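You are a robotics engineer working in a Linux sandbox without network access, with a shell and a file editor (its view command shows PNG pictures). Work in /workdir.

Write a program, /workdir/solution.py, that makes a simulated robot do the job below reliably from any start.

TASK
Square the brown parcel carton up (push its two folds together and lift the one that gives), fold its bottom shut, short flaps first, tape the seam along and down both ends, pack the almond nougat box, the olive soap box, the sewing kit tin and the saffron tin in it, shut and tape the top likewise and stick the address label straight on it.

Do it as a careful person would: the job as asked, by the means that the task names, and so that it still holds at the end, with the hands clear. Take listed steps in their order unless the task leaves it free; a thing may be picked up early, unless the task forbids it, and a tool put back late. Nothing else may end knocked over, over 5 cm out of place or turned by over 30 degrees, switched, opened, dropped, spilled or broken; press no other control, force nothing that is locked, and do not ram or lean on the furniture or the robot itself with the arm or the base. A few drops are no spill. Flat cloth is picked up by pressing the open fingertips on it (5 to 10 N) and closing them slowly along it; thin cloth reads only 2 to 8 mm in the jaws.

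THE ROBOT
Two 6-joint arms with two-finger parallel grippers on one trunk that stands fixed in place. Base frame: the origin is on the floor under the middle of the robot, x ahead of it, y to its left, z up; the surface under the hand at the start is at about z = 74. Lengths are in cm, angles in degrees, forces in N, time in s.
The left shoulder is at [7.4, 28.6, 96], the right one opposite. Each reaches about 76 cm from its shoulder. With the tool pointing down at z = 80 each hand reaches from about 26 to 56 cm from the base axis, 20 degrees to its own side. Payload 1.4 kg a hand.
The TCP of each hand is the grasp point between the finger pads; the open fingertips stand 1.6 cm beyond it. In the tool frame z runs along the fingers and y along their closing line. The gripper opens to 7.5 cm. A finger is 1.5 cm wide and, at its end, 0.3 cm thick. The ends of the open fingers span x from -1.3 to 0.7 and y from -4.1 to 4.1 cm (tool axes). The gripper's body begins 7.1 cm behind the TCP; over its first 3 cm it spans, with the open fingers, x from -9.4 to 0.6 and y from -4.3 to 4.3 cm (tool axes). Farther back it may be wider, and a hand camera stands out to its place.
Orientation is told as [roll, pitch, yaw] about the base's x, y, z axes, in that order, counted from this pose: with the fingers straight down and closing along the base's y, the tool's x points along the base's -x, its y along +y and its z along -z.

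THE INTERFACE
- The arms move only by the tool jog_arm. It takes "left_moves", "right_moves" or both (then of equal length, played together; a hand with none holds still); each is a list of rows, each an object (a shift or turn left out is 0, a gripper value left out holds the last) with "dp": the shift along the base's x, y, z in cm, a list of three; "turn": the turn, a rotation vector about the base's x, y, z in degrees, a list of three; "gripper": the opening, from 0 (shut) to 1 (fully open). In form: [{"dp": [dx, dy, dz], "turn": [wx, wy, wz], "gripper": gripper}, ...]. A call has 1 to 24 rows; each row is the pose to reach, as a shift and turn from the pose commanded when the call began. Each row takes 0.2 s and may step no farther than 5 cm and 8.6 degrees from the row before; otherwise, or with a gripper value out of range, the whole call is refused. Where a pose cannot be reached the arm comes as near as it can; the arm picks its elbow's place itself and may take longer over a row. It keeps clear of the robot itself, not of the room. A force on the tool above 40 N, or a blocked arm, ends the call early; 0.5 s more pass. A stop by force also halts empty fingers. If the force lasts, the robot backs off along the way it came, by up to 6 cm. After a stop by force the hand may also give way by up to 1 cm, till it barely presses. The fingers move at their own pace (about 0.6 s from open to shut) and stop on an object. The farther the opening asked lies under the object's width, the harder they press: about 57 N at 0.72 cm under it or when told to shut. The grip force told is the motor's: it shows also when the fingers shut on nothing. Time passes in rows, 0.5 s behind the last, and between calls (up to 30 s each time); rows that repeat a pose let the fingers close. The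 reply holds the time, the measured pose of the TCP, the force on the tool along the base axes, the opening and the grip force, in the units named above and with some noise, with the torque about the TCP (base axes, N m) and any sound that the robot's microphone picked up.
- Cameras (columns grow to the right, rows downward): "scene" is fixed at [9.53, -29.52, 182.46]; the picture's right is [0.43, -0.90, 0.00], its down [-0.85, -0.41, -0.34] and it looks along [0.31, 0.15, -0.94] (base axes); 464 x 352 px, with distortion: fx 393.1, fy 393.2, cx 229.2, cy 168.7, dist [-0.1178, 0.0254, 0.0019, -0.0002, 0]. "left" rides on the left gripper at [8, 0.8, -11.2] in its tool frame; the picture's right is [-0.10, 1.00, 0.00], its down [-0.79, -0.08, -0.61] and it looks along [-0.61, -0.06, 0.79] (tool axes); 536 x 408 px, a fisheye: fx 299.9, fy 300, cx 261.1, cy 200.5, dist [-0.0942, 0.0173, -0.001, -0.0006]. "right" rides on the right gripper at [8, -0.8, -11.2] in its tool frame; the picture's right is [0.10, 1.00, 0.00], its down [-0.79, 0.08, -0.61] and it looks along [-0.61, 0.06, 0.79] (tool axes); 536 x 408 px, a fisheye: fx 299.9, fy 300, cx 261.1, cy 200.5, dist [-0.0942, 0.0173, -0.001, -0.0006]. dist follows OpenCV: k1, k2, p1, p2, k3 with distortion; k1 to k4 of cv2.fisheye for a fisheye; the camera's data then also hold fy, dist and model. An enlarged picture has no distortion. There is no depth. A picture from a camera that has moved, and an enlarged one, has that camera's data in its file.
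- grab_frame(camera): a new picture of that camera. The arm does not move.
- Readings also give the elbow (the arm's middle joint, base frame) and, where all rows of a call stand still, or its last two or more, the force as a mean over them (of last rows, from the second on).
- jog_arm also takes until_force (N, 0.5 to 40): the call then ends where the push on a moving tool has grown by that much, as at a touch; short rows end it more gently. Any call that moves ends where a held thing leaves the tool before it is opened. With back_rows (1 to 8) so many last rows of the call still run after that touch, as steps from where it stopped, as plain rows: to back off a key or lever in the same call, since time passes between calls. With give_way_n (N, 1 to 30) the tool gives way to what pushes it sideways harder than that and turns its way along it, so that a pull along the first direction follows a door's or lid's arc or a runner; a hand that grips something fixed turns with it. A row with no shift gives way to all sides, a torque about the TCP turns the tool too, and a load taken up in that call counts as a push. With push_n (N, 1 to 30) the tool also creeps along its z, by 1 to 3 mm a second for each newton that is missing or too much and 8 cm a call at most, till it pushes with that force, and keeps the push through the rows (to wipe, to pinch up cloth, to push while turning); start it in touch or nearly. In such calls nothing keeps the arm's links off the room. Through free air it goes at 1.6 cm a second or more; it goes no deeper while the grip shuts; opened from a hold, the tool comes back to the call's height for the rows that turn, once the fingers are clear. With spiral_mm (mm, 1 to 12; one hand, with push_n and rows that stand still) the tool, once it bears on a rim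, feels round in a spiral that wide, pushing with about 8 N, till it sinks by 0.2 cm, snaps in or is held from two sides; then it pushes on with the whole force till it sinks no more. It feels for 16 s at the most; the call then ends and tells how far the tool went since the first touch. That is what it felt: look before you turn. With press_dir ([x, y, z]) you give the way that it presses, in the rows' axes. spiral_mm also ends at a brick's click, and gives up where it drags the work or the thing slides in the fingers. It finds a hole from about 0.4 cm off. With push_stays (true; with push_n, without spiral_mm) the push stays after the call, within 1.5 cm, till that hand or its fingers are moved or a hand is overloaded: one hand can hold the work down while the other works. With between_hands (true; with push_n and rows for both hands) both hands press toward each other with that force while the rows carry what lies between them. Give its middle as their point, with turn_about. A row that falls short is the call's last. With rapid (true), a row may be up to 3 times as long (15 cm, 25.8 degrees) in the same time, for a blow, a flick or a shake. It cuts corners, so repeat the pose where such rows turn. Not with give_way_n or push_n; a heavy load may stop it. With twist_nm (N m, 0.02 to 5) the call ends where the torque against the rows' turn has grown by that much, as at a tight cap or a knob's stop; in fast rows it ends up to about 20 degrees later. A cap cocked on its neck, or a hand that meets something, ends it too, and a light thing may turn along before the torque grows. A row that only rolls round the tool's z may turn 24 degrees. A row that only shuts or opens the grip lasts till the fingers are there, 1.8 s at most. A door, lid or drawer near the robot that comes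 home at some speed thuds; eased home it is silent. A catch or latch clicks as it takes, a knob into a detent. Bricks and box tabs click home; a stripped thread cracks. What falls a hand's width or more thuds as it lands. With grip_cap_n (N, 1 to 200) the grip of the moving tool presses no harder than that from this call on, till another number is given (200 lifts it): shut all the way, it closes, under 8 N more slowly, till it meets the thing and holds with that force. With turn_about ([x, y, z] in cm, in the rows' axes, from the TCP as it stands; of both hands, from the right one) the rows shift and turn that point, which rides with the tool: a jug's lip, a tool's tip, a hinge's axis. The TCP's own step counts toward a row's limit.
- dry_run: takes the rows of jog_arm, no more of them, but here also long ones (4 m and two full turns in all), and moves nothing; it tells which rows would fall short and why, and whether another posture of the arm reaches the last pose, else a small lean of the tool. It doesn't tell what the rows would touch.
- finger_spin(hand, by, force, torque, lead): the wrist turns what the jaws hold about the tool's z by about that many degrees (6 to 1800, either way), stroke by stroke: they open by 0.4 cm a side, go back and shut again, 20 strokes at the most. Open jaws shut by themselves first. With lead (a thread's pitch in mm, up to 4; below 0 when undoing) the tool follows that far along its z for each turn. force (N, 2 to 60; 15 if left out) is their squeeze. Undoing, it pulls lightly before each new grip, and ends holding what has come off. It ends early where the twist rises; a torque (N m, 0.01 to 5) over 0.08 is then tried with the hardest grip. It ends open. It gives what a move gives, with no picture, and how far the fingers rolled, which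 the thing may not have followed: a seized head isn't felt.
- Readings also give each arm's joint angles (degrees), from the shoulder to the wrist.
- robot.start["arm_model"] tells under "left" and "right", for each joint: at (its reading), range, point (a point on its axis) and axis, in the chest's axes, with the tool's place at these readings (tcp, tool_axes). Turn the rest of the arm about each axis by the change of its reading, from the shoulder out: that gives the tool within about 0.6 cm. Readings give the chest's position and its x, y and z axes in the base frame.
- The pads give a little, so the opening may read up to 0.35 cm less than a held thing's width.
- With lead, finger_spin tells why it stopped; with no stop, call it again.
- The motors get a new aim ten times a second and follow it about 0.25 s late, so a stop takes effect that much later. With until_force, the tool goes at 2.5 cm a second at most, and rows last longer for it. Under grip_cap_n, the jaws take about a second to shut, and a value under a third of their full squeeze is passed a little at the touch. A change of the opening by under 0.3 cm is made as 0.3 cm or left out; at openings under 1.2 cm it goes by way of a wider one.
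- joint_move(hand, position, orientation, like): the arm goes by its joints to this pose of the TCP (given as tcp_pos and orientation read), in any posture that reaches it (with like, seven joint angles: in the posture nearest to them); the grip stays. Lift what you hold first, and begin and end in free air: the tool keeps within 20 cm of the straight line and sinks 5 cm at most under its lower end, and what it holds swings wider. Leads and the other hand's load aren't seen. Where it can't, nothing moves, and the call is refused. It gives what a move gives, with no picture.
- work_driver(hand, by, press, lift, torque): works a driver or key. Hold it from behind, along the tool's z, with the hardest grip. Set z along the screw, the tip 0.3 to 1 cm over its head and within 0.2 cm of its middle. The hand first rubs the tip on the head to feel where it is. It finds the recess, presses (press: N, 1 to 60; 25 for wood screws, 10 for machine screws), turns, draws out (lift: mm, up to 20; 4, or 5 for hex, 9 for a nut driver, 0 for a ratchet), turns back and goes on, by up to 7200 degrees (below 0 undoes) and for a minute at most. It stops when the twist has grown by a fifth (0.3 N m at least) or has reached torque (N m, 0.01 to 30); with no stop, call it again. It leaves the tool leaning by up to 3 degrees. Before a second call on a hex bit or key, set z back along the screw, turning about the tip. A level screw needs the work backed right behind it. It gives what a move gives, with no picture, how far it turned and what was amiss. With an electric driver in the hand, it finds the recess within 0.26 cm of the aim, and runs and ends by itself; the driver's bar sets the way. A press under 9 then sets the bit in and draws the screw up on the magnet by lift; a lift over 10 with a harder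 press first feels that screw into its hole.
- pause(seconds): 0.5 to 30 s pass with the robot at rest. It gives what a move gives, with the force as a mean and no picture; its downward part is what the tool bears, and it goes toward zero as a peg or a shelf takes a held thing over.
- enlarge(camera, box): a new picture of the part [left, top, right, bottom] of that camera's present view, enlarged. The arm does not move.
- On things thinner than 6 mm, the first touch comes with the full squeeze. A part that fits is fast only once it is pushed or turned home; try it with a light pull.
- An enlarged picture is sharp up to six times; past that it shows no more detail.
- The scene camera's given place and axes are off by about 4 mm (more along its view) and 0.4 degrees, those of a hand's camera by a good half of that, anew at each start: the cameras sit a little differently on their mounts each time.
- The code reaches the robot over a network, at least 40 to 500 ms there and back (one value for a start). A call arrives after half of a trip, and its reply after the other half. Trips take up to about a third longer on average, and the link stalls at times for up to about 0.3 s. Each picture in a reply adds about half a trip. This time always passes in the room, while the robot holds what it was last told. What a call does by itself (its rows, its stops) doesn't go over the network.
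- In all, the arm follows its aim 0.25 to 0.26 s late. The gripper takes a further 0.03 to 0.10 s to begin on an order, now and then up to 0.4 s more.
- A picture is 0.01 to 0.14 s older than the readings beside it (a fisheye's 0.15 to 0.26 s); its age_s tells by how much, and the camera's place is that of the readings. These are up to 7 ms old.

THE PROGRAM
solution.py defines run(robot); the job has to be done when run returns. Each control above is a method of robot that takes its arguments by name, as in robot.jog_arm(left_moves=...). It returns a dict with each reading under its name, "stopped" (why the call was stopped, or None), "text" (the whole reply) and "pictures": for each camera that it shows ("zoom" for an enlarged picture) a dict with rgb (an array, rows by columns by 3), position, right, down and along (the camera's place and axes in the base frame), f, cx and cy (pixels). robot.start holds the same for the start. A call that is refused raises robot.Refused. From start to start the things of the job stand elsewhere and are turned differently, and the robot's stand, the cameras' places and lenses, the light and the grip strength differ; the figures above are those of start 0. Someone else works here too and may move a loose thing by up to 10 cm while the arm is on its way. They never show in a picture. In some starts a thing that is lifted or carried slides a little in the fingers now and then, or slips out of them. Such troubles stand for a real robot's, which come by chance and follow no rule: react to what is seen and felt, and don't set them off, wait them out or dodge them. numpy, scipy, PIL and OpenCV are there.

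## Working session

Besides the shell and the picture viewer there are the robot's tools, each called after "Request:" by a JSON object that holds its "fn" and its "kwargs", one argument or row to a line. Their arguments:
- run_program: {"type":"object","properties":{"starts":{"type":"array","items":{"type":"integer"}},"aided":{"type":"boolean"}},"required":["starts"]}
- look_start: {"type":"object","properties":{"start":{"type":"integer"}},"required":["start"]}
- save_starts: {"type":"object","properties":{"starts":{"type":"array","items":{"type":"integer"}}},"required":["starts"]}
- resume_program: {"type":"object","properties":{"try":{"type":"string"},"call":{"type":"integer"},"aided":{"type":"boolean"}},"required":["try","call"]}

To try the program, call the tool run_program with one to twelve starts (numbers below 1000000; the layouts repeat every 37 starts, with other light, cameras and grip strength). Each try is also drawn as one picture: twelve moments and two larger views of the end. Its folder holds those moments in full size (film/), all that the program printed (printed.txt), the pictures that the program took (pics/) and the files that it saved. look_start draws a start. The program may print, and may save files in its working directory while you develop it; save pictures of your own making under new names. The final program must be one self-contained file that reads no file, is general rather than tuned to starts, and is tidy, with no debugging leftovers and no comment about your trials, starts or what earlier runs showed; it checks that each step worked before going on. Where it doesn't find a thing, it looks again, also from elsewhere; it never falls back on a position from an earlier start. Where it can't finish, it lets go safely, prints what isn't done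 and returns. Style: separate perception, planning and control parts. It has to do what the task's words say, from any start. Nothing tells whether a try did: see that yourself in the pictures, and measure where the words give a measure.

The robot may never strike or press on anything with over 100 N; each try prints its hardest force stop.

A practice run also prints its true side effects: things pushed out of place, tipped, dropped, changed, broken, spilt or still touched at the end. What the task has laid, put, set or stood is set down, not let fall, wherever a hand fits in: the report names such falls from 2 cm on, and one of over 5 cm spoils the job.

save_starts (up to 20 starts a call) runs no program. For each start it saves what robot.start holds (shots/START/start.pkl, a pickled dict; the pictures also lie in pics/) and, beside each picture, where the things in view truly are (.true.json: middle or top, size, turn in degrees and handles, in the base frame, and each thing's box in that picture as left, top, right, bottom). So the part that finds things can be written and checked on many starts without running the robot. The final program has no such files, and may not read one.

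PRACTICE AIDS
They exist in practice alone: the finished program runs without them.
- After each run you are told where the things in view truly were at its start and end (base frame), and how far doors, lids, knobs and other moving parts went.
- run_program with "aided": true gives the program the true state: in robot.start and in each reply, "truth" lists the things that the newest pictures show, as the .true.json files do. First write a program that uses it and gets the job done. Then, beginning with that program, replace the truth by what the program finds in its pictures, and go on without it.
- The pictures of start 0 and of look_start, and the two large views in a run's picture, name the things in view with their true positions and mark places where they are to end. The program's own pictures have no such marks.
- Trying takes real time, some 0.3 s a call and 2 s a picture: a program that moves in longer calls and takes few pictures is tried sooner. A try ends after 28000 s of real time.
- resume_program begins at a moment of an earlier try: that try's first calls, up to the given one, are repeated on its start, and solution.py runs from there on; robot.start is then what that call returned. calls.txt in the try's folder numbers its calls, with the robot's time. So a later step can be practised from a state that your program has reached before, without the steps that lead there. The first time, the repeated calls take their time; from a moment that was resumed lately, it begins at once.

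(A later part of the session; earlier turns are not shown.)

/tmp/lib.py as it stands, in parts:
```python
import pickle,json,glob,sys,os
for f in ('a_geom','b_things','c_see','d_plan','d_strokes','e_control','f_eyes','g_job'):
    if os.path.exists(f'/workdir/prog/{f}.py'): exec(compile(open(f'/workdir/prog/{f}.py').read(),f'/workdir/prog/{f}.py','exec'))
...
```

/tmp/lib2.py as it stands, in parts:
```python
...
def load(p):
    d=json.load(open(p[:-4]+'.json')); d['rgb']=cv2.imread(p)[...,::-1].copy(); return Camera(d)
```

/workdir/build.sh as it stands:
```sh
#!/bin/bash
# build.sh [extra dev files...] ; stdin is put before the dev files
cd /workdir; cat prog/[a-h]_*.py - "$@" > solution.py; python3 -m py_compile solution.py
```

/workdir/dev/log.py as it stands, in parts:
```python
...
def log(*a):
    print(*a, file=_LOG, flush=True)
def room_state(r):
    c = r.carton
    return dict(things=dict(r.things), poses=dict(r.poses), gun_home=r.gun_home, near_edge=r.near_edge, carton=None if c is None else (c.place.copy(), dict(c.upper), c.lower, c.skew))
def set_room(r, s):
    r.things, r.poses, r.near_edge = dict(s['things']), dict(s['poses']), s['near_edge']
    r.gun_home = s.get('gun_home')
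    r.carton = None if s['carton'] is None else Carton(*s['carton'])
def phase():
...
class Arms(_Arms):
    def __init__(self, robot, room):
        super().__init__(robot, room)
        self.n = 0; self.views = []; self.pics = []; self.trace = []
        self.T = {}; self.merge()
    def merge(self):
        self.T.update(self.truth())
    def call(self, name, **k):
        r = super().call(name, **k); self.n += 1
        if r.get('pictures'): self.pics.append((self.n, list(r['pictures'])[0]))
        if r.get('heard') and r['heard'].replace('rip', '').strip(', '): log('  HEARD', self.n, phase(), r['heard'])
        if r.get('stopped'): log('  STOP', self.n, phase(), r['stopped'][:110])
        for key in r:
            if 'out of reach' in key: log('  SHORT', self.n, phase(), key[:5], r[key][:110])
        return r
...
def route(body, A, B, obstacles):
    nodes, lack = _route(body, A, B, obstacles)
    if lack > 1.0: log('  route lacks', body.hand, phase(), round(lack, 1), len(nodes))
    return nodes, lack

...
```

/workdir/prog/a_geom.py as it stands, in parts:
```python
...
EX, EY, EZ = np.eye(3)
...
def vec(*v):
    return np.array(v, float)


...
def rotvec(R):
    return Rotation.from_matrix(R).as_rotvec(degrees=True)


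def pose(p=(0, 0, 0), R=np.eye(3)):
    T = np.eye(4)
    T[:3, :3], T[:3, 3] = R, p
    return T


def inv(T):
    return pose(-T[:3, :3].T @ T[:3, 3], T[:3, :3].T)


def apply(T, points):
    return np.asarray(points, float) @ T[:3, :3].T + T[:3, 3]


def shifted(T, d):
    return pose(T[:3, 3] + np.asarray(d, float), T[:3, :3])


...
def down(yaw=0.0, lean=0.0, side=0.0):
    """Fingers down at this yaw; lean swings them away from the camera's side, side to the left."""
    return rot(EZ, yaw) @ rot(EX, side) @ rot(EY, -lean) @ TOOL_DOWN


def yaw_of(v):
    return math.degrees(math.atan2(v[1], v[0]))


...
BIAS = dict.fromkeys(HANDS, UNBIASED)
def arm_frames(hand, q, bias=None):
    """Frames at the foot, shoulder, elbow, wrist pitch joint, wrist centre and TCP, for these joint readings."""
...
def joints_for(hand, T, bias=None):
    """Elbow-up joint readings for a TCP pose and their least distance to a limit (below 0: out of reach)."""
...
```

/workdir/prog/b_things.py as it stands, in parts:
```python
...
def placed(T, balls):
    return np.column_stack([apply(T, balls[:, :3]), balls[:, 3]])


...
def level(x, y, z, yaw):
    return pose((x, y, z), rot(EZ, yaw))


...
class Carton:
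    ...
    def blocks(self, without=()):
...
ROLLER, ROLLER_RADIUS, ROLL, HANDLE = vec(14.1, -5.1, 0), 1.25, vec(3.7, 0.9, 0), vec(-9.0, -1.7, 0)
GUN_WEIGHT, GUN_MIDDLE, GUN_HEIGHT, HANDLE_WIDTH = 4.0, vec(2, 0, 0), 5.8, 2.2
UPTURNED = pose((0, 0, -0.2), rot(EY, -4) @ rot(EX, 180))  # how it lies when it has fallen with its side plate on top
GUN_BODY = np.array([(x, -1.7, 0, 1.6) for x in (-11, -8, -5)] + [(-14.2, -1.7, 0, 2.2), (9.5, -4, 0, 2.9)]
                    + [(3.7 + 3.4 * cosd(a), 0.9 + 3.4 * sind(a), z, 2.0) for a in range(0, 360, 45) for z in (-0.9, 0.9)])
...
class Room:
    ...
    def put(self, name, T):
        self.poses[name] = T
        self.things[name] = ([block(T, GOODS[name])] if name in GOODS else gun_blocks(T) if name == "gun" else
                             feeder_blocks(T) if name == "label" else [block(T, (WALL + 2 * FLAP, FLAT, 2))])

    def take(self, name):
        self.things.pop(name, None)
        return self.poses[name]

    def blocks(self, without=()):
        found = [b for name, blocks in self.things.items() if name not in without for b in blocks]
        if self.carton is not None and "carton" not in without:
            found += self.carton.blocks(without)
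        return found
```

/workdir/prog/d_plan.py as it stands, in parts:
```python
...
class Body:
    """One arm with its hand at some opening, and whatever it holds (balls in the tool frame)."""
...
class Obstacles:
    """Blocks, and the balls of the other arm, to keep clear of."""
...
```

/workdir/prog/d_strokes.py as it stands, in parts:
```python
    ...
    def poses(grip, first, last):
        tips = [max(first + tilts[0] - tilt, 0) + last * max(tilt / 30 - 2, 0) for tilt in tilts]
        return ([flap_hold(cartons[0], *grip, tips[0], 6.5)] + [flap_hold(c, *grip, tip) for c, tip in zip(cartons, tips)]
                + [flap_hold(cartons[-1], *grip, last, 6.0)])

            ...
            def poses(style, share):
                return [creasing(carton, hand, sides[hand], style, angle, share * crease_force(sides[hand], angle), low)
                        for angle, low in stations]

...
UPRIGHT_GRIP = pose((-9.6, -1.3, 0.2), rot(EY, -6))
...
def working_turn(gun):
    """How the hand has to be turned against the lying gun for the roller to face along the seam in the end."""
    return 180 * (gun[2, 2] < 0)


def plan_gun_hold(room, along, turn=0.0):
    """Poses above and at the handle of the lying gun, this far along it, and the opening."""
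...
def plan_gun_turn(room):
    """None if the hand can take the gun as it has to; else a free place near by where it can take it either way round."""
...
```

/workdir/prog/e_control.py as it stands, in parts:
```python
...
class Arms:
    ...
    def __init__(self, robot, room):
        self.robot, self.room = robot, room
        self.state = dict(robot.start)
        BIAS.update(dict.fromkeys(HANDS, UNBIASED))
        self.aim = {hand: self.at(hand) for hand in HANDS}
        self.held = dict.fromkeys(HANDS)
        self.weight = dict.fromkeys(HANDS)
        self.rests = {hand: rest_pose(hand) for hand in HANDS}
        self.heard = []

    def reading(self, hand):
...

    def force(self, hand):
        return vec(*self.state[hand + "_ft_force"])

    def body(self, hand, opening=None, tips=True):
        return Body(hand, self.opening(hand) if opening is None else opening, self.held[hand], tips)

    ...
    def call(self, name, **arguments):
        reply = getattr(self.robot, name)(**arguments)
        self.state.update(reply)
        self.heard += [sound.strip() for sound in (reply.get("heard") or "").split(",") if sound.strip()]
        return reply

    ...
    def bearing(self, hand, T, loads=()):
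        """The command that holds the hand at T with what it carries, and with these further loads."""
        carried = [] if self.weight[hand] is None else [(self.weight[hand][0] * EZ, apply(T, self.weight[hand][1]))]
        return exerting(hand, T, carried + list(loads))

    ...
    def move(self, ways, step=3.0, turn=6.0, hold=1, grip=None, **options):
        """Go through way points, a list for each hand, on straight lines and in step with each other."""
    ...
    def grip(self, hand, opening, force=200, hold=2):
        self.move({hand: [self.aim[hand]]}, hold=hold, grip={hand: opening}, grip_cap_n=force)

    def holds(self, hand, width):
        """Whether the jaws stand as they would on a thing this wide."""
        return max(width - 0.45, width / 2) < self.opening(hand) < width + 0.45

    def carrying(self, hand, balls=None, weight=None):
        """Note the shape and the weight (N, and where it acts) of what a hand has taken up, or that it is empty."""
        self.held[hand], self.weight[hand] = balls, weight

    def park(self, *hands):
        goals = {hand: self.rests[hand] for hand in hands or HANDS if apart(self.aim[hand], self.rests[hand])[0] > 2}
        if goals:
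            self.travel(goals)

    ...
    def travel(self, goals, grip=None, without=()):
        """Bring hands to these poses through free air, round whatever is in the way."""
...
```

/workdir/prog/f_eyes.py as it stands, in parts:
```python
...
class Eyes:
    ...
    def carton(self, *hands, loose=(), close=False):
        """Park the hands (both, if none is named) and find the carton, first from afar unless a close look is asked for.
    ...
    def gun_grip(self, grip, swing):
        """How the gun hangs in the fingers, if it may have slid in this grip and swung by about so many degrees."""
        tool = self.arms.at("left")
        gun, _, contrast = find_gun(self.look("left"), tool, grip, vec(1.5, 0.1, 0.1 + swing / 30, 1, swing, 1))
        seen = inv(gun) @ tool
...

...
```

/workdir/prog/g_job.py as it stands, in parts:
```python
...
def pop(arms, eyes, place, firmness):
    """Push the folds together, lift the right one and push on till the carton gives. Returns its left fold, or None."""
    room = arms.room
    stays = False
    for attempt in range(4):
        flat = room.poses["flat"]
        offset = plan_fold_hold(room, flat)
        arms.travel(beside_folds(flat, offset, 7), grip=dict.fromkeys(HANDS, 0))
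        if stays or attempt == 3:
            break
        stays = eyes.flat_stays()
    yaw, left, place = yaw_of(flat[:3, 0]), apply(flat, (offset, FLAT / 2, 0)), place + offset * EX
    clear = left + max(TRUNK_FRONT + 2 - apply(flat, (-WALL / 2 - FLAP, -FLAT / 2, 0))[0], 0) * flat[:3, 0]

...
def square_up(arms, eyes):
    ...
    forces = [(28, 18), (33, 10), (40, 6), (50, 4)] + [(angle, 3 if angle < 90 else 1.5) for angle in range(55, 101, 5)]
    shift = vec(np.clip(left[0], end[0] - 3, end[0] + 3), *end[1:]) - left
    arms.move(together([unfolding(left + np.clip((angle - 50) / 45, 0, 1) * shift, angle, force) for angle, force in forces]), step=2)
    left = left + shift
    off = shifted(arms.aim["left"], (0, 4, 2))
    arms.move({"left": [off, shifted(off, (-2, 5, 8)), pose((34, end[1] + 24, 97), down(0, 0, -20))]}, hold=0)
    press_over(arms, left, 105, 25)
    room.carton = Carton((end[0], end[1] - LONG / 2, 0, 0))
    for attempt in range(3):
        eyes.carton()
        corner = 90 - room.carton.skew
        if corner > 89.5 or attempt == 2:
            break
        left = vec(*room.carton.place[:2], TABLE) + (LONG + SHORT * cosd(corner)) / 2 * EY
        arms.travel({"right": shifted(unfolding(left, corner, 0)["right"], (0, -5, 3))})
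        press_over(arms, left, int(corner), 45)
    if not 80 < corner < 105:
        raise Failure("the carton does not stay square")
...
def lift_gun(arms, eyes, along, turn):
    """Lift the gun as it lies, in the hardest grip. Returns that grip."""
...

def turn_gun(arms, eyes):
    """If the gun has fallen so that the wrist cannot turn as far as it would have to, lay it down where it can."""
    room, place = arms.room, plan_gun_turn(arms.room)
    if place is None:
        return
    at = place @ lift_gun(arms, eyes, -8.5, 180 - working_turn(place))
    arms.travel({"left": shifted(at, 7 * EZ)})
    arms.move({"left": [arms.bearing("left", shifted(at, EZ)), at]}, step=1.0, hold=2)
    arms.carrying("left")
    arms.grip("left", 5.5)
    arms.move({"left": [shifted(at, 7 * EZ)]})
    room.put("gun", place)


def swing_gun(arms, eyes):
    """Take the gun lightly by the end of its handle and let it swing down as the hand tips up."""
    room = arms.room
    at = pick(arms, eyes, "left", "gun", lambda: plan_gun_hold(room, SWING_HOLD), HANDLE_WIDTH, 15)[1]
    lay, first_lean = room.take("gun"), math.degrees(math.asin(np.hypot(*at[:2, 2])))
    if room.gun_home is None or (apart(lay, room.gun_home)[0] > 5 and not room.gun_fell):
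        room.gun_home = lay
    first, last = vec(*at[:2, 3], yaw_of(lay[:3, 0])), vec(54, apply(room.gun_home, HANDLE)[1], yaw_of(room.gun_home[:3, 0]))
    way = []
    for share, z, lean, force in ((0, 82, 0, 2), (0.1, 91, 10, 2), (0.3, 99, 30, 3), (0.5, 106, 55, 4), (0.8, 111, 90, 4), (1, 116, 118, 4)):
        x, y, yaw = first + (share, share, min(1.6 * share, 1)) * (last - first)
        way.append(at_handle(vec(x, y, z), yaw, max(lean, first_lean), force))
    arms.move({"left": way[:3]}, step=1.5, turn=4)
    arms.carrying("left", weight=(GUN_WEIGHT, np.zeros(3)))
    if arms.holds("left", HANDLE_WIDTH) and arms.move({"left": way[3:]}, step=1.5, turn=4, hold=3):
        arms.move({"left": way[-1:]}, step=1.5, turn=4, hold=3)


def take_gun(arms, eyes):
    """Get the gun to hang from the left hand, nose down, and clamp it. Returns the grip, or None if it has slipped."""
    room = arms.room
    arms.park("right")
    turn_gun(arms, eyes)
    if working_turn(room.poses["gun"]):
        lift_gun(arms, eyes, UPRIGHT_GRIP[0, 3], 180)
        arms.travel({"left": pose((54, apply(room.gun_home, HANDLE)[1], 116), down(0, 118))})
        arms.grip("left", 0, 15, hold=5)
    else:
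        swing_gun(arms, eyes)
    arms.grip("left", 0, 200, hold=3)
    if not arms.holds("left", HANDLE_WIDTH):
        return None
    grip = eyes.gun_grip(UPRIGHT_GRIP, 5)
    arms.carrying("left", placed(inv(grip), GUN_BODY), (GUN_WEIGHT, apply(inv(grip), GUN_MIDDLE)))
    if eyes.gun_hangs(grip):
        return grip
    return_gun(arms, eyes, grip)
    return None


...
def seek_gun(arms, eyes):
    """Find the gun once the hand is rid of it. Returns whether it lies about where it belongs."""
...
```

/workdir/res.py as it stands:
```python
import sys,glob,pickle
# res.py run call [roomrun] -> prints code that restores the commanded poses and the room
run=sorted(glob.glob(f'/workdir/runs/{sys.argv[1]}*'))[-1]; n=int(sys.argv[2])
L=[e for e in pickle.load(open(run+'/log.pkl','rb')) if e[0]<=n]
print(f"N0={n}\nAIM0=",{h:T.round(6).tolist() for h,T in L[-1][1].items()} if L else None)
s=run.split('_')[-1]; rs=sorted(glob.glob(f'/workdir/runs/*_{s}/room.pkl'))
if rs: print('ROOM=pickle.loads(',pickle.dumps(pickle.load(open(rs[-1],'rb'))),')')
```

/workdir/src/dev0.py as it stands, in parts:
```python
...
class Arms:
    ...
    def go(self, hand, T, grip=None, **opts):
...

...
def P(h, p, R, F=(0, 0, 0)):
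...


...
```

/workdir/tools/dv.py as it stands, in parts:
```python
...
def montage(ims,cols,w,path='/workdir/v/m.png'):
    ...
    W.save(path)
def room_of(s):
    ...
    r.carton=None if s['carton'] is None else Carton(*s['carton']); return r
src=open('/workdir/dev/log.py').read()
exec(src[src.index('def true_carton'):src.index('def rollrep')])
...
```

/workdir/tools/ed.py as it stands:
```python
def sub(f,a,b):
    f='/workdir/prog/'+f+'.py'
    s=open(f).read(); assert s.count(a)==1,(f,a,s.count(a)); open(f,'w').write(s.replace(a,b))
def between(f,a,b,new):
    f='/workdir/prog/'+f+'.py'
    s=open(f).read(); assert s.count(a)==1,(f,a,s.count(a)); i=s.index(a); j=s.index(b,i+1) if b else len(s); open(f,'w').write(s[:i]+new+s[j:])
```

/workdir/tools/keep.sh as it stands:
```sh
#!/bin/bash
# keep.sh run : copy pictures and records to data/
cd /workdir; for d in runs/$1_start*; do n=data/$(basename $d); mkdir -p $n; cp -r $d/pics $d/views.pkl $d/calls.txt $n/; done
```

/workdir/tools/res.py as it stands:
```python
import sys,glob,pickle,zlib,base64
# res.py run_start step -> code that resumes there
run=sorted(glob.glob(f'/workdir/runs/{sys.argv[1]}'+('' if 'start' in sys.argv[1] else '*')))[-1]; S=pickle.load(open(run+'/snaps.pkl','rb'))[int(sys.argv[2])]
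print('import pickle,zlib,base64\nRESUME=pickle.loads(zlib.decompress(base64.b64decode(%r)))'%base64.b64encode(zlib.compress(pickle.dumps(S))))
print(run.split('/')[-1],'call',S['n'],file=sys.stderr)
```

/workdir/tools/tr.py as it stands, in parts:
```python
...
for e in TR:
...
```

```bash
cd /workdir; export OMP_NUM_THREADS=1 OPENBLAS_NUM_THREADS=1; cat > /tmp/e.py <<'E'
exec(open('/workdir/tools/ed.py').read())
between('g_job','''def turn_gun(''','''def swing_gun(''','''def turn_gun(arms, eyes, place):
    """Lay the fallen gun down at this place, holding it the other way round than for work."""
    at = place @ lift_gun(arms, eyes, -8.5, 180 - working_turn(place))
    arms.travel({"left": shifted(at, 7 * EZ)})
    if arms.holds("left", HANDLE_WIDTH):
        arms.move({"left": [arms.bearing("left", shifted(at, EZ)), at]}, step=1.0, hold=2)
        arms.grip("left", 5.5)
        arms.move({"left": [shifted(at, 7 * EZ)]})
        arms.room.put("gun", place)


''')
sub('g_job','''    """Get the gun to hang from the left hand, nose down, and clamp it. Returns the grip, or None if it has slipped."""
    room = arms.room
    arms.park("right")
    turn_gun(arms, eyes)
    if working_turn(room.poses["gun"]):
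        lift_gun(arms, eyes, UPRIGHT_GRIP[0, 3], 180)
        arms.travel({"left": pose((54, apply(room.gun_home, HANDLE)[1], 116), down(0, 118))})''','''    """Get the gun to hang from the left hand, nose down, and clamp it. Returns the grip, or None if it takes another go."""
    arms.park("right")
    place = plan_gun_turn(arms.room)
    if place is not None:
        return turn_gun(arms, eyes, place)
    if working_turn(arms.room.poses["gun"]):
        lift_gun(arms, eyes, UPRIGHT_GRIP[0, 3], 180)
        arms.travel({"left": pose((54, 27, 116), down(0, 118))})''')
sub('g_job','''        for attempt in range(3):
            if seek_gun(arms, eyes):''','''        for attempt in range(4):
            if seek_gun(arms, eyes):''')
s=open('/workdir/dev/log.py').read()
s=s.replace("gun_home=r.gun_home,","gun_home=r.gun_home, gun_fell=r.gun_fell,").replace("    r.gun_home = s.get('gun_home')\n","    r.gun_home = s.get('gun_home'); r.gun_fell = s.get('gun_fell', False)\n")
s=s.replace("""        self.n = 0; self.views""","""        self.heard = []; self.n = 0; self.views""").replace("""        r = super().call(name, **k); self.n += 1
""","""        r = super().call(name, **k); self.n += 1
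        self.heard += [sound.strip() for sound in (r.get("heard") or "").split(",") if sound.strip()]
""").replace("""    def merge(self):""","""    def force(self, hand):
        return vec(*self.state[hand + "_ft_force"])
    def merge(self):""")
open('/workdir/dev/log.py','w').write(s)
sub('e_control','''        self.heard = []
''','')
sub('e_control','''        self.heard += [sound.strip() for sound in (reply.get("heard") or "").split(",") if sound.strip()]
''','')
between('e_control','''    def force(self, hand):''','''    def body(''','')
E
python3 /tmp/e.py; grep -n "\.force(\|\.heard" prog/*.py; cat > /tmp/a.py <<'E'
exec(open('/workdir/tools/dv.py').read())
import time
for run,g in (('149_start28',(46.1,29.7,-33)),('149_start3',(51.9,38.6,-24)),('145_start31',(34,13.4,-172)),('149_start28',(46,27,20)),('149_start2',(48,30,0)),('149_start5',(44,30,10)),('149_start14',(50,30,-10)),('149_start21',(50,30,-10)),('149_start19',(50,30,-10))):
    S=pickle.load(open(f'/workdir/runs/{run}/snaps.pkl','rb'))[3]; BIAS.update(S['bias']); room=room_of(S['room'])
    print(run,'home',np.round(room.poses['gun'][:2,3]),'label',np.round(room.poses['label'][:2,3]),'carton',np.round(room.carton.place),round(room.near_edge))
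    room.put('gun',level(*g[:2],76.9,g[2])@UPTURNED); t=time.time()
    try: P=plan_gun_turn(room)
    except Failure as e: print(e); continue
    print('   ',None if P is None else (np.round(P[:3,3],1),round(yaw_of(P[:3,0]))),round(time.time()-t,1))
    if P is not None: room.put('gun',P)
    above,at,_=plan_gun_hold(room,-9.6,180); grip=inv(room.poses['gun'])@at
    print('    grip',np.round(grip[:3,3],1),np.round(rotvec(grip[:3,:3]),1),np.round(joints_for('left',at)[0]))
    b=Body('left',2.2,placed(inv(grip),GUN_BODY)); room.take('gun')
    nodes,lack=route(b,above,pose((54,27,116),down(0,118)),Obstacles(room.blocks())); print('    route',len(nodes),round(lack,1),[np.round(arm_frames('left',q)[-1][:3,3]) for q in nodes])
E
python3 /tmp/a.py
```

```text
149_start28 home [54. 27.] label [57. 42.] carton [ 44.   3. -47.  90.] 31
    (array([42.7, 30. , 76.7]), -48) 0.4
    grip [-9.6 -1.7 -0.4] [ 0. -4.  0.] [-22.  29. 122.  30.  88. 110.]
    route 5 0.0 [array([38., 38., 83.]), array([38., 38., 89.]), array([ 38.,  38., 105.]), array([ 54.,  27., 129.]), array([ 54.,  27., 116.])]
149_start3 home [59. 32.] label [58. 50.] carton [ 44.   4. -48.  90.] 31
    (array([48.7, 34.6, 76.7]), -48) 0.4
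    grip [-9.6 -1.7 -0.4] [ 0. -4.  0.] [-24.  42.  99.  43.  90. 106.]
    route 3 0.0 [array([44., 43., 83.]), array([ 54.,  27., 138.]), array([ 54.,  27., 116.])]
145_start31 home [53. 16.] label [41. 34.] carton [ 42.  -7. -54.  90.] 26
    None 0.0
    grip [-9.6 -1.7 -0.4] [ 0. -4. -0.] [21. 54. 76. 52. 89. 28.]
    route 3 0.0 [array([44., 13., 83.]), array([ 48.,  27., 123.]), array([ 54.,  27., 116.])]
149_start28 home [54. 27.] label [57. 42.] carton [ 44.   3. -47.  90.] 31
    (array([39.7, 27. , 76.7]), 48) 0.3
    grip [-9.6 -1.7 -0.4] [ 0. -4. -0.] [  26.   22.  135.   25.   88. -105.]
    route 4 0.0 [array([32., 21., 83.]), array([32., 21., 96.]), array([ 54.,  27., 129.]), array([ 54.,  27., 116.])]
149_start2 home [44. 36.] label [45. 52.] carton [ 41.   2. -48.  90.] 21
    (array([41.5, 31.3, 76.7]), 48) 0.7
    grip [-9.6 -1.7 -0.4] [ 0. -4. -0.] [  18.   23.  134.   27.   92. -111.]
    route 4 0.0 [array([34., 25., 83.]), array([34., 25., 96.]), array([ 54.,  27., 129.]), array([ 54.,  27., 116.])]
149_start5 home [51. 31.] label [51. 47.] carton [ 42.   3. -49.  90.] 26
    (array([43.9, 31.5, 76.7]), -48) 0.3
    grip [-9.6 -1.7 -0.4] [ 0. -4.  0.] [-23.  29. 122.  27.  91. 107.]
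    route 4 0.0 [array([39., 40., 83.]), array([39., 40., 96.]), array([ 54.,  27., 138.]), array([ 54.,  27., 116.])]
149_start14 home [46. 37.] label [44. 53.] carton [ 43.   6. -46.  90.] 21
    (array([41.8, 31.7, 76.7]), -48) 0.4
    grip [-9.6 -1.7 -0.4] [ 0. -4.  0.] [-26.  25. 128.  24.  89. 102.]
    route 4 0.0 [array([37., 40., 83.]), array([ 37.,  40., 105.]), array([ 54.,  27., 138.]), array([ 54.,  27., 116.])]
149_start21 home [51. 26.] label [42. 43.] carton [ 41.   2. -48.  90.] 25
    (array([55.3, 27.9, 76.7]), -96) 0.4
    grip [-9.6 -1.7 -0.4] [  0. -10.   0.] [-11.  71.  41.  64.  95.  73.]
    route 2 0.0 [array([58., 37., 83.]), array([ 54.,  27., 116.])]
149_start19 home [40. 31.] label [50. 48.] carton [ 42.   3. -49.  90.] 16
    (array([43. , 32.5, 76.7]), -48) 0.6
    grip [-9.6 -1.7 -0.4] [ 0. -4.  0.] [-24.  30. 121.  30.  92. 108.]
    route 4 0.0 [array([38., 41., 83.]), array([38., 41., 96.]), array([ 54.,  27., 138.]), array([ 54.,  27., 116.])]
```

```bash
cd /workdir; (python3 tools/res.py 149_start28 3; echo "LAST=3") | ./build.sh dev/log.py
```

```text
149_start28 call 157
```

Request:
{"fn": "resume_program", "kwargs": {
  "try": "149_start28",
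  "call": 157,
  "aided": true
}}

```text
start 28: the program ran to its end; ended at 660 s after 63 calls; force stops 0; side effects: none; picture: runs/150_start28/film.png
truly, at the start (base frame, cm): almond nougat box middle [48.8, -41.1, 75.3], turned 76.0 degrees; brown parcel carton inside top [41.5, 2.6, 82.8], turned -87.0 degrees; olive soap box middle [38.5, -30.3, 75.7], turned -84.0 degrees; sewing kit tin middle [56.1, -31.6, 75.2], turned -85.0 degrees; saffron tin middle [64.6, -41.2, 75.2], turned 179.0 degrees; address label middle [56.8, 42.1, 81.5], turned -70.0 degrees; brown parcel carton left bottom flap middle [36.8, 5.8, 74.9], turned to 0.0 degrees (shut 90.0, open 0.0); brown parcel carton front bottom flap middle [36.6, 2.3, 74.2], turned to 0.0 degrees (shut 90.0, open 0.0); drawer front panel middle [43.3, -70.0, 77.6], turned -90.0 degrees; brown parcel carton left wall middle [45.8, 6.4, 74.9], turned to 2.0 degrees (shut 90.0, open 0.0); softener insert middle [47.5, -53.6, 75.9], turned -87.0 degrees; brown parcel carton left top flap middle [54.8, 6.9, 74.9], turned to 0.0 degrees (shut 90.0, open 0.0); brown parcel carton back bottom flap middle [37.6, -14.7, 75.2], turned to 0.0 degrees (shut 90.0, open 0.0); brown parcel carton front top flap middle [55.4, 3.4, 74.2], turned to 0.0 degrees (shut 90.0, open 0.0); liquid detergent gate middle [60.0, -54.0, 76.8], turned -85.0 degrees; brown parcel carton back wall middle [47.0, -14.1, 75.2], turned to 178.0 degrees (shut 90.0, open 0.0)
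truly, at the end (base frame, cm): brown parcel carton middle [38.4, 9.4, 87.6], turned -137.0 degrees; almond nougat box middle [48.8, -41.1, 75.3], turned 76.0 degrees; brown parcel carton inside top [44.3, 3.1, 92.1], turned -137.0 degrees; olive soap box middle [38.5, -30.3, 75.7], turned -84.0 degrees; sewing kit tin middle [56.1, -31.6, 75.2], turned -85.0 degrees; saffron tin middle [64.6, -41.2, 75.2], turned 179.0 degrees; address label middle [56.8, 42.1, 81.5], turned -70.0 degrees; brown parcel carton front bottom flap middle [41.3, 6.3, 92.7], turned to 90.3 degrees (shut 90.0, open 0.0); brown parcel carton left bottom flap middle [49.7, 8.4, 92.2], turned to 91.6 degrees (shut 90.0, open 0.0); brown parcel carton front top flap middle [38.4, 9.4, 78.3], turned to 0.7 degrees (shut 90.0, open 0.0); brown parcel carton right bottom flap middle [38.4, -2.7, 91.6], turned to 99.0 degrees (shut 90.0, open 0.0); brown parcel carton left wall middle [53.0, 11.2, 87.6], turned to 87.7 degrees (shut 90.0, open 0.0); brown parcel carton back bottom flap middle [46.8, -0.5, 92.7], turned to 90.4 degrees (shut 90.0, open 0.0); brown parcel carton right wall middle [35.2, -5.5, 87.6], turned to 87.7 degrees (shut 90.0, open 0.0); softener insert middle [47.5, -53.6, 75.9], turned -87.0 degrees; drawer front panel middle [43.3, -70.0, 77.6], turned -90.0 degrees
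truly, parts that move: brown parcel carton left bottom flap turns from 90 (shut) to 0 (open) degrees: 0 at the start, -0.2 to 151.3 on the way, 91.6 at the end; brown parcel carton front bottom flap turns from 90 (shut) to 0 (open) degrees: 0 at the start, -1.5 to 90.3 on the way, 90.3 at the end; brown parcel carton left wall turns from 90 (shut) to 0 (open) degrees: 2 at the start, 2 to 135 on the way, 87.7 at the end; brown parcel carton left top flap turns from 90 (shut) to 0 (open) degrees: 0 at the start, 0 to 0 on the way, -0 at the end; brown parcel carton back bottom flap turns from 90 (shut) to 0 (open) degrees: 0 at the start, -4.5 to 90.5 on the way, 90.4 at the end; brown parcel carton front top flap turns from 90 (shut) to 0 (open) degrees: 0 at the start, -0.3 to 1.4 on the way, 0.7 at the end; brown parcel carton back wall turns from 90 (shut) to 0 (open) degrees: 178 at the start, 45 to 178 on the way, 92.3 at the end; brown parcel carton right wall turns from 90 (shut) to 0 (open) degrees: 2 at the start, 2 to 135 on the way, 87.7 at the end
```

```bash
cd /workdir; tools/keep.sh 150; cut -c1-190 runs/150_start28/log.txt; cat runs/150_start28/printed.txt
```

```text
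== 3 tape the bottom [157] t494
  [159] close_look gun [53.8, 27.0] 1 err [0.0, -0.1, 0.0] -0
  [161] close_look gun [53.9, 27.0] 1 err [0.1, -0.1, 0.0] -0
  [167] gun_grip [-10.6, -1.3, 0.2] -13.1 true [-10.8, -1.3, 0.4] -13.6 roller err [0.4, 0.2, 0.2]
  [174] sight_roller read err [0.5, 0.9, 0.4] seen err [0.1, 0.2, 0.3] true n -0.5
  [176] gun_grip [-11.2, -1.3, 0.2] -14.3 true [-11.6, -0.9, -0.0] -14.9 roller err [0.5, 0.5, -0.2]
  [177] sight_roller read err [0.0, 0.7, -0.2] seen err [0.4, 0.5, -0.6] true n -0.1
  [186] sight_roller read err [0.8, 0.0, -0.2] seen err [0.2, -0.4, 0.2] true n -0.4
  [188] sight_roller read err [0.3, -0.1, -0.2] seen err [0.2, -0.5, -0.0] true n -0.4
  [190] sight_roller read err [0.2, -0.2, -0.2] seen err [0.2, 0.2, 0.0] true n -0.7
  HEARD 196 last_wall/roll snap
  [205] gun_grip [-12.6, -0.9, 0.2] 45.0 true [-12.5, -1.6, -0.4] 46.2 roller err [-1.2, -0.2, 0.1]
  [212] carton taped [44.4, 2.8, -46.9, 90.0] moved [0.0, 0.0, -0.1] err [0.2, -0.1, 0.9] corner 88/87.7 tilt 90 dz -0.1 {'near': 90, 'left': 92, 'right': 99, 'far': 90} 
  [212] seam_covered close=False True
  [216] taped () True
  [219] find gun [54.0, 26.8] 0 no truth
== done [219] t659
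```

```bash
cd /workdir; python3 tools/tr.py 149_start28 162 169 l | cut -c1-170; python3 tools/tr.py 149_start3 196 201 l | cut -c1-170; cat > tools/res2.py <<'E'
import sys,glob,pickle,zlib,base64
# res2.py run_start step call 'code' -> resume at any call of a step, running this code in place of the step
run=f'/workdir/runs/{sys.argv[1]}'; S=pickle.load(open(run+'/snaps.pkl','rb'))[int(sys.argv[2])]; n=int(sys.argv[3])
e=[e for e in pickle.load(open(run+'/trace.pkl','rb')) if e['n']<=n][-1]; S.update(n=n,aim=e['aim'],room=e['room'])
print('import pickle,zlib,base64\nRESUME=pickle.loads(zlib.decompress(base64.b64decode(%r)))'%base64.b64encode(zlib.compress(pickle.dumps(S))))
print(f'def _step(arms, eyes): {sys.argv[4]}\nSTEPS[{sys.argv[2]}] = ("test", _step)')
E
cat build.sh; (python3 tools/res2.py 149_start28 3 165 'seek_gun(arms, eyes); eyes.carton(); tape_seam(arms, eyes)'; echo "LAST=3") | ./build.sh dev/log.py
```

```text
[162] t509 pick | l tip 43.5,25.2,75.3 cmd 43.6,25.1,75.3 z(0.0,0.0,-1.0) F -1,0,-1 o2.2
[163] t513 take_gun | l tip 47.2,24.8,97.3 cmd 48.5,25.0,99.1 z(0.5,-0.0,-0.9) F 2,1,-3 o2.2
[164] t516 take_gun | l tip 51.6,25.0,108.6 cmd 52.6,24.9,112.2 z(0.9,0.0,-0.5) F -1,0,-1 o0.0
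[165] t521 take_gun | l tip 53.0,25.3,118.0 cmd 53.9,25.2,121.3 z(0.9,0.0,0.5) F 0,-0,2 o0.0
[166] t522 take_gun | l tip 53.0,25.3,118.0 cmd 53.9,25.2,121.3 z(0.9,0.0,0.5) F -1,-0,0 o0.0
[168] t530 travel | l tip 42.6,25.0,79.0 cmd 43.6,25.1,82.3 z(-0.1,0.0,-1.0) F 5,-1,-2 o5.46
[169] t532 true_up | l tip 43.6,25.1,81.9 cmd 43.6,25.1,82.3 z(-0.0,-0.0,-1.0) F 1,-0,-1 o5.46
[196] t604 withdraw | l tip 55.8,12.3,123.7 cmd 54.8,12.7,128.4 z(0.7,-0.7,0.1) F -3,-0,-5 o2.18
[197] t609 travel | l tip 55.8,12.3,123.8 cmd 54.8,12.7,128.4 z(0.7,-0.7,0.1) F -2,-0,-5 o2.18
[198] t612 travel | l tip 53.4,30.4,119.1 cmd 52.4,30.4,124.0 z(1.0,-0.1,0.2) F 1,-0,1 o0.0
[199] t614 travel | l tip 54.2,31.1,114.6 cmd 53.3,31.1,119.1 z(1.0,-0.0,0.1) F 1,-0,1 o0.0
[200] t615 return_gun | l tip 54.2,31.1,114.6 cmd 53.3,31.1,119.1 z(1.0,-0.0,0.1) F 0,-0,0 o0.0
[201] t618 return_gun | l tip 51.3,31.1,106.0 cmd 50.7,31.1,110.9 z(0.9,-0.0,-0.5) F -1,-1,-2 o0.0
#!/bin/bash
# build.sh [extra dev files...] ; stdin is put before the dev files
cd /workdir; cat prog/[a-h]_*.py - "$@" > solution.py; python3 -m py_compile solution.py
```

Request:
{"fn": "resume_program", "kwargs": {
  "try": "149_start28",
  "call": 165,
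  "aided": true
}}

```text
start 28: the program ran to its end; ended at 553 s after 17 calls; force stops 0; side effects: parcel gun on the floor; picture: runs/151_start28/film.png
truly, at the start (base frame, cm): almond nougat box middle [48.8, -41.1, 75.3], turned 76.0 degrees; brown parcel carton inside top [41.5, 2.6, 82.8], turned -87.0 degrees; olive soap box middle [38.5, -30.3, 75.7], turned -84.0 degrees; sewing kit tin middle [56.1, -31.6, 75.2], turned -85.0 degrees; saffron tin middle [64.6, -41.2, 75.2], turned 179.0 degrees; address label middle [56.8, 42.1, 81.5], turned -70.0 degrees; brown parcel carton left bottom flap middle [36.8, 5.8, 74.9], turned to 0.0 degrees (shut 90.0, open 0.0); brown parcel carton front bottom flap middle [36.6, 2.3, 74.2], turned to 0.0 degrees (shut 90.0, open 0.0); drawer front panel middle [43.3, -70.0, 77.6], turned -90.0 degrees; brown parcel carton left wall middle [45.8, 6.4, 74.9], turned to 2.0 degrees (shut 90.0, open 0.0); softener insert middle [47.5, -53.6, 75.9], turned -87.0 degrees; brown parcel carton left top flap middle [54.8, 6.9, 74.9], turned to 0.0 degrees (shut 90.0, open 0.0); brown parcel carton back bottom flap middle [37.6, -14.7, 75.2], turned to 0.0 degrees (shut 90.0, open 0.0); brown parcel carton front top flap middle [55.4, 3.4, 74.2], turned to 0.0 degrees (shut 90.0, open 0.0); liquid detergent gate middle [60.0, -54.0, 76.8], turned -85.0 degrees; brown parcel carton back wall middle [47.0, -14.1, 75.2], turned to 178.0 degrees (shut 90.0, open 0.0)
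truly, at the end (base frame, cm): brown parcel carton middle [38.4, 9.4, 87.6], turned -137.0 degrees; almond nougat box middle [48.8, -41.1, 75.3], turned 76.0 degrees; brown parcel carton inside top [44.4, 3.0, 92.1], turned -137.0 degrees; olive soap box middle [38.5, -30.3, 75.7], turned -84.0 degrees; sewing kit tin middle [56.1, -31.6, 75.2], turned -85.0 degrees; saffron tin middle [64.6, -41.2, 75.2], turned 179.0 degrees; address label middle [56.8, 42.1, 81.5], turned -70.0 degrees; brown parcel carton left wall middle [53.0, 11.1, 87.6], turned to 87.7 degrees (shut 90.0, open 0.0); brown parcel carton left bottom flap middle [49.8, 8.3, 92.2], turned to 91.6 degrees (shut 90.0, open 0.0); brown parcel carton left top flap middle [53.0, 11.1, 78.7], turned to -0.0 degrees (shut 90.0, open 0.0); brown parcel carton front bottom flap middle [40.8, 6.8, 95.3], turned to 53.1 degrees (shut 90.0, open 0.0); brown parcel carton front top flap middle [38.4, 9.4, 78.3], turned to 0.1 degrees (shut 90.0, open 0.0); brown parcel carton back bottom flap middle [47.5, -1.2, 95.3], turned to 53.2 degrees (shut 90.0, open 0.0); label feeder middle [59.3, 43.0, 77.7], turned -70.0 degrees; brown parcel carton back wall middle [49.8, -3.7, 87.6], turned to 92.3 degrees (shut 90.0, open 0.0); brown parcel carton right bottom flap middle [38.5, -2.7, 91.6], turned to 99.0 degrees (shut 90.0, open 0.0)
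truly, parts that move: brown parcel carton left bottom flap turns from 90 (shut) to 0 (open) degrees: 0 at the start, 0 to 91.6 on the way, 91.6 at the end; brown parcel carton front bottom flap turns from 90 (shut) to 0 (open) degrees: 0 at the start, 0 to 53.1 on the way, 53.1 at the end; brown parcel carton left wall turns from 90 (shut) to 0 (open) degrees: 2 at the start, 2 to 87.7 on the way, 87.7 at the end; brown parcel carton left top flap turns from 90 (shut) to 0 (open) degrees: 0 at the start, 0 to 0 on the way, -0 at the end; brown parcel carton back bottom flap turns from 90 (shut) to 0 (open) degrees: 0 at the start, 0 to 53.2 on the way, 53.2 at the end; brown parcel carton front top flap turns from 90 (shut) to 0 (open) degrees: 0 at the start, 0 to 0.1 on the way, 0.1 at the end; brown parcel carton back wall turns from 90 (shut) to 0 (open) degrees: 178 at the start, 92.3 to 178 on the way, 92.3 at the end; brown parcel carton right bottom flap turns from 90 (shut) to 0 (open) degrees: 99 at the start, 99 to 99 on the way, 99 at the end
FAILED test Failure('the gun is nowhere to be seen')
```

```bash
cd /workdir; tools/keep.sh 151; cut -c1-190 runs/151_start28/log.txt; cat runs/151_start28/printed.txt
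```

```text
== 3 test [165] t520
  HEARD 171 look_at/travel thud
  [181] find RAISED
FAILED 181 Failure('the gun is nowhere to be seen') find:1927 < outer:3022 < seek_gun:2711 < _step:2900 < run:3082
FAILED test Failure('the gun is nowhere to be seen')
```

```bash
cd /workdir; cat runs/151_start28/calls.txt | tail -22 | cut -c1-120; python3 tools/tr.py 151_start28 165 175 l | cut -c1-170; ls runs/151_start28/pics runs/151_start28/film; python3 - <<'E'
exec(open('/workdir/tools/dv.py').read())
F=sorted(glob.glob('runs/151_start28/pics/*.png'))[:8]; print(F)
montage([np.array(Image.open(f).convert('RGB')) for f in F],4,400)
E
```

```text
161 504.1 s grab_frame
162 508.6 s jog_arm
163 513.1 s jog_arm
164 518.7 s jog_arm
165 520.3 s jog_arm
166 520.5 s grab_frame
167 526.4 s jog_arm
168 527.7 s jog_arm
169 528.9 s jog_arm
170 529.1 s enlarge
171 530.5 s grab_frame
172 536.7 s jog_arm
173 537.8 s jog_arm
174 538.1 s grab_frame
175 542.1 s jog_arm
176 542.3 s grab_frame
177 545.6 s jog_arm
178 545.9 s grab_frame
179 549.3 s jog_arm
180 549.5 s grab_frame
181 552.4 s jog_arm
182 552.7 s grab_frame
[167] t528 travel | l tip 24.8,28.9,107.0 cmd 25.1,29.0,106.8 z(0.5,-0.0,-0.8) F 0,0,-6 o2.2
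[168] t529 true_up | l tip 25.0,29.0,106.8 cmd 25.1,29.0,106.8 z(0.5,-0.0,-0.9) F -1,-1,-7 o2.2
[171] t537 travel | l tip 47.4,27.5,93.5 cmd 47.1,27.2,92.5 z(0.2,-0.0,-1.0) F -4,-0,-2 o7.5
[172] t538 true_up | l tip 47.5,27.2,92.5 cmd 47.1,27.2,92.5 z(0.1,-0.0,-1.0) F -3,-0,-0 o7.5
[174] t542 travel | l tip 38.7,19.7,92.5 cmd 38.3,19.9,92.5 z(0.1,-0.0,-1.0) F 2,0,1 o7.5
runs/151_start28/film:
00_494s.png
01_494s.png
02_520s.png
03_520s.png
04_520s.png
05_521s.png
06_521s.png
07_530s.png
08_530s.png
09_530s.png
10_553s.png
11_553s.png

runs/151_start28/pics:
207_scene.json
207_scene.png
211_zoom.json
211_zoom.png
212_scene.json
212_scene.png
215_left.json
215_left.png
217_left.json
217_left.png
219_left.json
219_left.png
221_left.json
221_left.png
223_left.json
223_left.png
['runs/151_start28/pics/207_scene.png', 'runs/151_start28/pics/211_zoom.png', 'runs/151_start28/pics/212_scene.png', 'runs/151_start28/pics/215_left.png', 'runs/151_start28/pics/217_left.png', 'runs/151_start28/pics/219_left.png', 'runs/151_start28/pics/221_left.png', 'runs/151_start28/pics/223_left.png']
```

View /workdir/v/m.png

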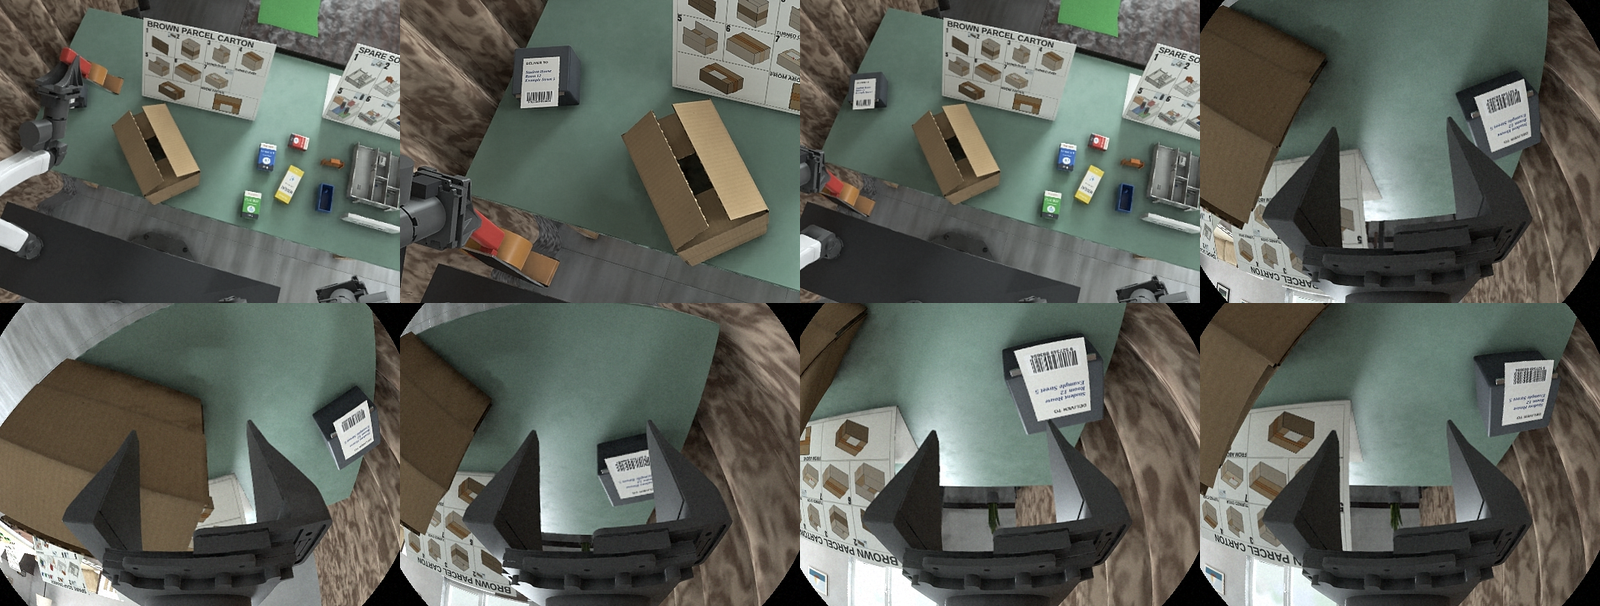

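```bash
cd /workdir; cat > /tmp/t.py <<'E'
def lay_upturned(arms, eyes, first, second):
    room = arms.room; room.take("gun") if "gun" in room.things else None
    arms.carrying("left", weight=(GUN_WEIGHT, np.zeros(3)))
    arms.grip("left", 0, 200, hold=3); assert arms.holds("left", HANDLE_WIDTH)
    grip = eyes.gun_grip(UPRIGHT_GRIP, 5)
    arms.carrying("left", placed(inv(grip), GUN_BODY), (GUN_WEIGHT, apply(inv(grip), GUN_MIDDLE)))
    at = level(*first[:2], 76.9, first[2]) @ UPTURNED @ grip
    arms.travel({"left": shifted(at, 7 * EZ)})
    arms.move({"left": [arms.bearing("left", shifted(at, EZ)), at]}, step=1.0, hold=2)
    arms.grip("left", 5.5); arms.move({"left": [shifted(at, 7 * EZ)]})
    seek_gun(arms, eyes)
    if second:
        turn_gun(arms, eyes, level(*second[:2], 76.9, second[2]) @ UPTURNED); seek_gun(arms, eyes)
    log("---- test state reached")
E
(cat /tmp/t.py; python3 tools/res2.py 149_start28 3 165 'lay_upturned(arms, eyes, (44, 29, -52), (49, 29, -10)); eyes.carton(); tape_seam(arms, eyes)'; echo "LAST=3") | ./build.sh dev/log.py
```

```text
(no output)
```

Request:
{"fn": "resume_program", "kwargs": {
  "try": "149_start28",
  "call": 165,
  "aided": true
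}}

```text
start 28: the program ran to its end; ended at 1026 s after 189 calls; force stops 0; side effects: none; picture: runs/152_start28/film.png
truly, at the start (base frame, cm): almond nougat box middle [48.8, -41.1, 75.3], turned 76.0 degrees; brown parcel carton inside top [41.5, 2.6, 82.8], turned -87.0 degrees; olive soap box middle [38.5, -30.3, 75.7], turned -84.0 degrees; sewing kit tin middle [56.1, -31.6, 75.2], turned -85.0 degrees; saffron tin middle [64.6, -41.2, 75.2], turned 179.0 degrees; address label middle [56.8, 42.1, 81.5], turned -70.0 degrees; brown parcel carton left bottom flap middle [36.8, 5.8, 74.9], turned to 0.0 degrees (shut 90.0, open 0.0); brown parcel carton front bottom flap middle [36.6, 2.3, 74.2], turned to 0.0 degrees (shut 90.0, open 0.0); drawer front panel middle [43.3, -70.0, 77.6], turned -90.0 degrees; brown parcel carton left wall middle [45.8, 6.4, 74.9], turned to 2.0 degrees (shut 90.0, open 0.0); softener insert middle [47.5, -53.6, 75.9], turned -87.0 degrees; brown parcel carton left top flap middle [54.8, 6.9, 74.9], turned to 0.0 degrees (shut 90.0, open 0.0); brown parcel carton back bottom flap middle [37.6, -14.7, 75.2], turned to 0.0 degrees (shut 90.0, open 0.0); brown parcel carton front top flap middle [55.4, 3.4, 74.2], turned to 0.0 degrees (shut 90.0, open 0.0); liquid detergent gate middle [60.0, -54.0, 76.8], turned -85.0 degrees; brown parcel carton back wall middle [47.0, -14.1, 75.2], turned to 178.0 degrees (shut 90.0, open 0.0)
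truly, at the end (base frame, cm): brown parcel carton middle [38.0, 10.2, 87.6], turned -140.0 degrees; almond nougat box middle [48.8, -41.1, 75.3], turned 76.0 degrees; brown parcel carton inside top [43.6, 3.5, 92.1], turned -140.0 degrees; olive soap box middle [38.5, -30.3, 75.7], turned -84.0 degrees; sewing kit tin middle [56.1, -31.6, 75.2], turned -85.0 degrees; saffron tin middle [64.6, -41.2, 75.2], turned 179.0 degrees; address label middle [56.8, 42.1, 81.5], turned -70.0 degrees; brown parcel carton front bottom flap middle [40.8, 6.8, 92.7], turned to 90.2 degrees (shut 90.0, open 0.0); brown parcel carton left bottom flap middle [49.3, 8.4, 92.2], turned to 91.5 degrees (shut 90.0, open 0.0); brown parcel carton right bottom flap middle [37.3, -1.9, 91.7], turned to 98.7 degrees (shut 90.0, open 0.0); brown parcel carton front top flap middle [38.0, 10.2, 78.3], turned to -0.4 degrees (shut 90.0, open 0.0); brown parcel carton left wall middle [52.7, 11.0, 87.6], turned to 87.7 degrees (shut 90.0, open 0.0); brown parcel carton back bottom flap middle [45.8, -0.3, 92.7], turned to 90.4 degrees (shut 90.0, open 0.0); brown parcel carton right wall middle [33.9, -4.5, 87.6], turned to 87.7 degrees (shut 90.0, open 0.0); softener insert middle [47.5, -53.6, 75.9], turned -87.0 degrees; drawer front panel middle [43.3, -70.0, 77.6], turned -90.0 degrees
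truly, parts that move: brown parcel carton left bottom flap turns from 90 (shut) to 0 (open) degrees: 0 at the start, 0 to 91.8 on the way, 91.5 at the end; brown parcel carton front bottom flap turns from 90 (shut) to 0 (open) degrees: 0 at the start, 0 to 90.3 on the way, 90.2 at the end; brown parcel carton left wall turns from 90 (shut) to 0 (open) degrees: 2 at the start, 2 to 89.5 on the way, 87.7 at the end; brown parcel carton left top flap turns from 90 (shut) to 0 (open) degrees: 0 at the start, 0 to 1.3 on the way, 1.2 at the end; brown parcel carton back bottom flap turns from 90 (shut) to 0 (open) degrees: 0 at the start, 0 to 90.4 on the way, 90.4 at the end; brown parcel carton front top flap turns from 90 (shut) to 0 (open) degrees: 0 at the start, -1 to 0.1 on the way, -0.4 at the end; brown parcel carton back wall turns from 90 (shut) to 0 (open) degrees: 178 at the start, 90.5 to 178 on the way, 92.3 at the end; brown parcel carton right bottom flap turns from 90 (shut) to 0 (open) degrees: 99 at the start, 98.6 to 99 on the way, 98.7 at the end
Taping broke off: the tape gun has left the seam
```

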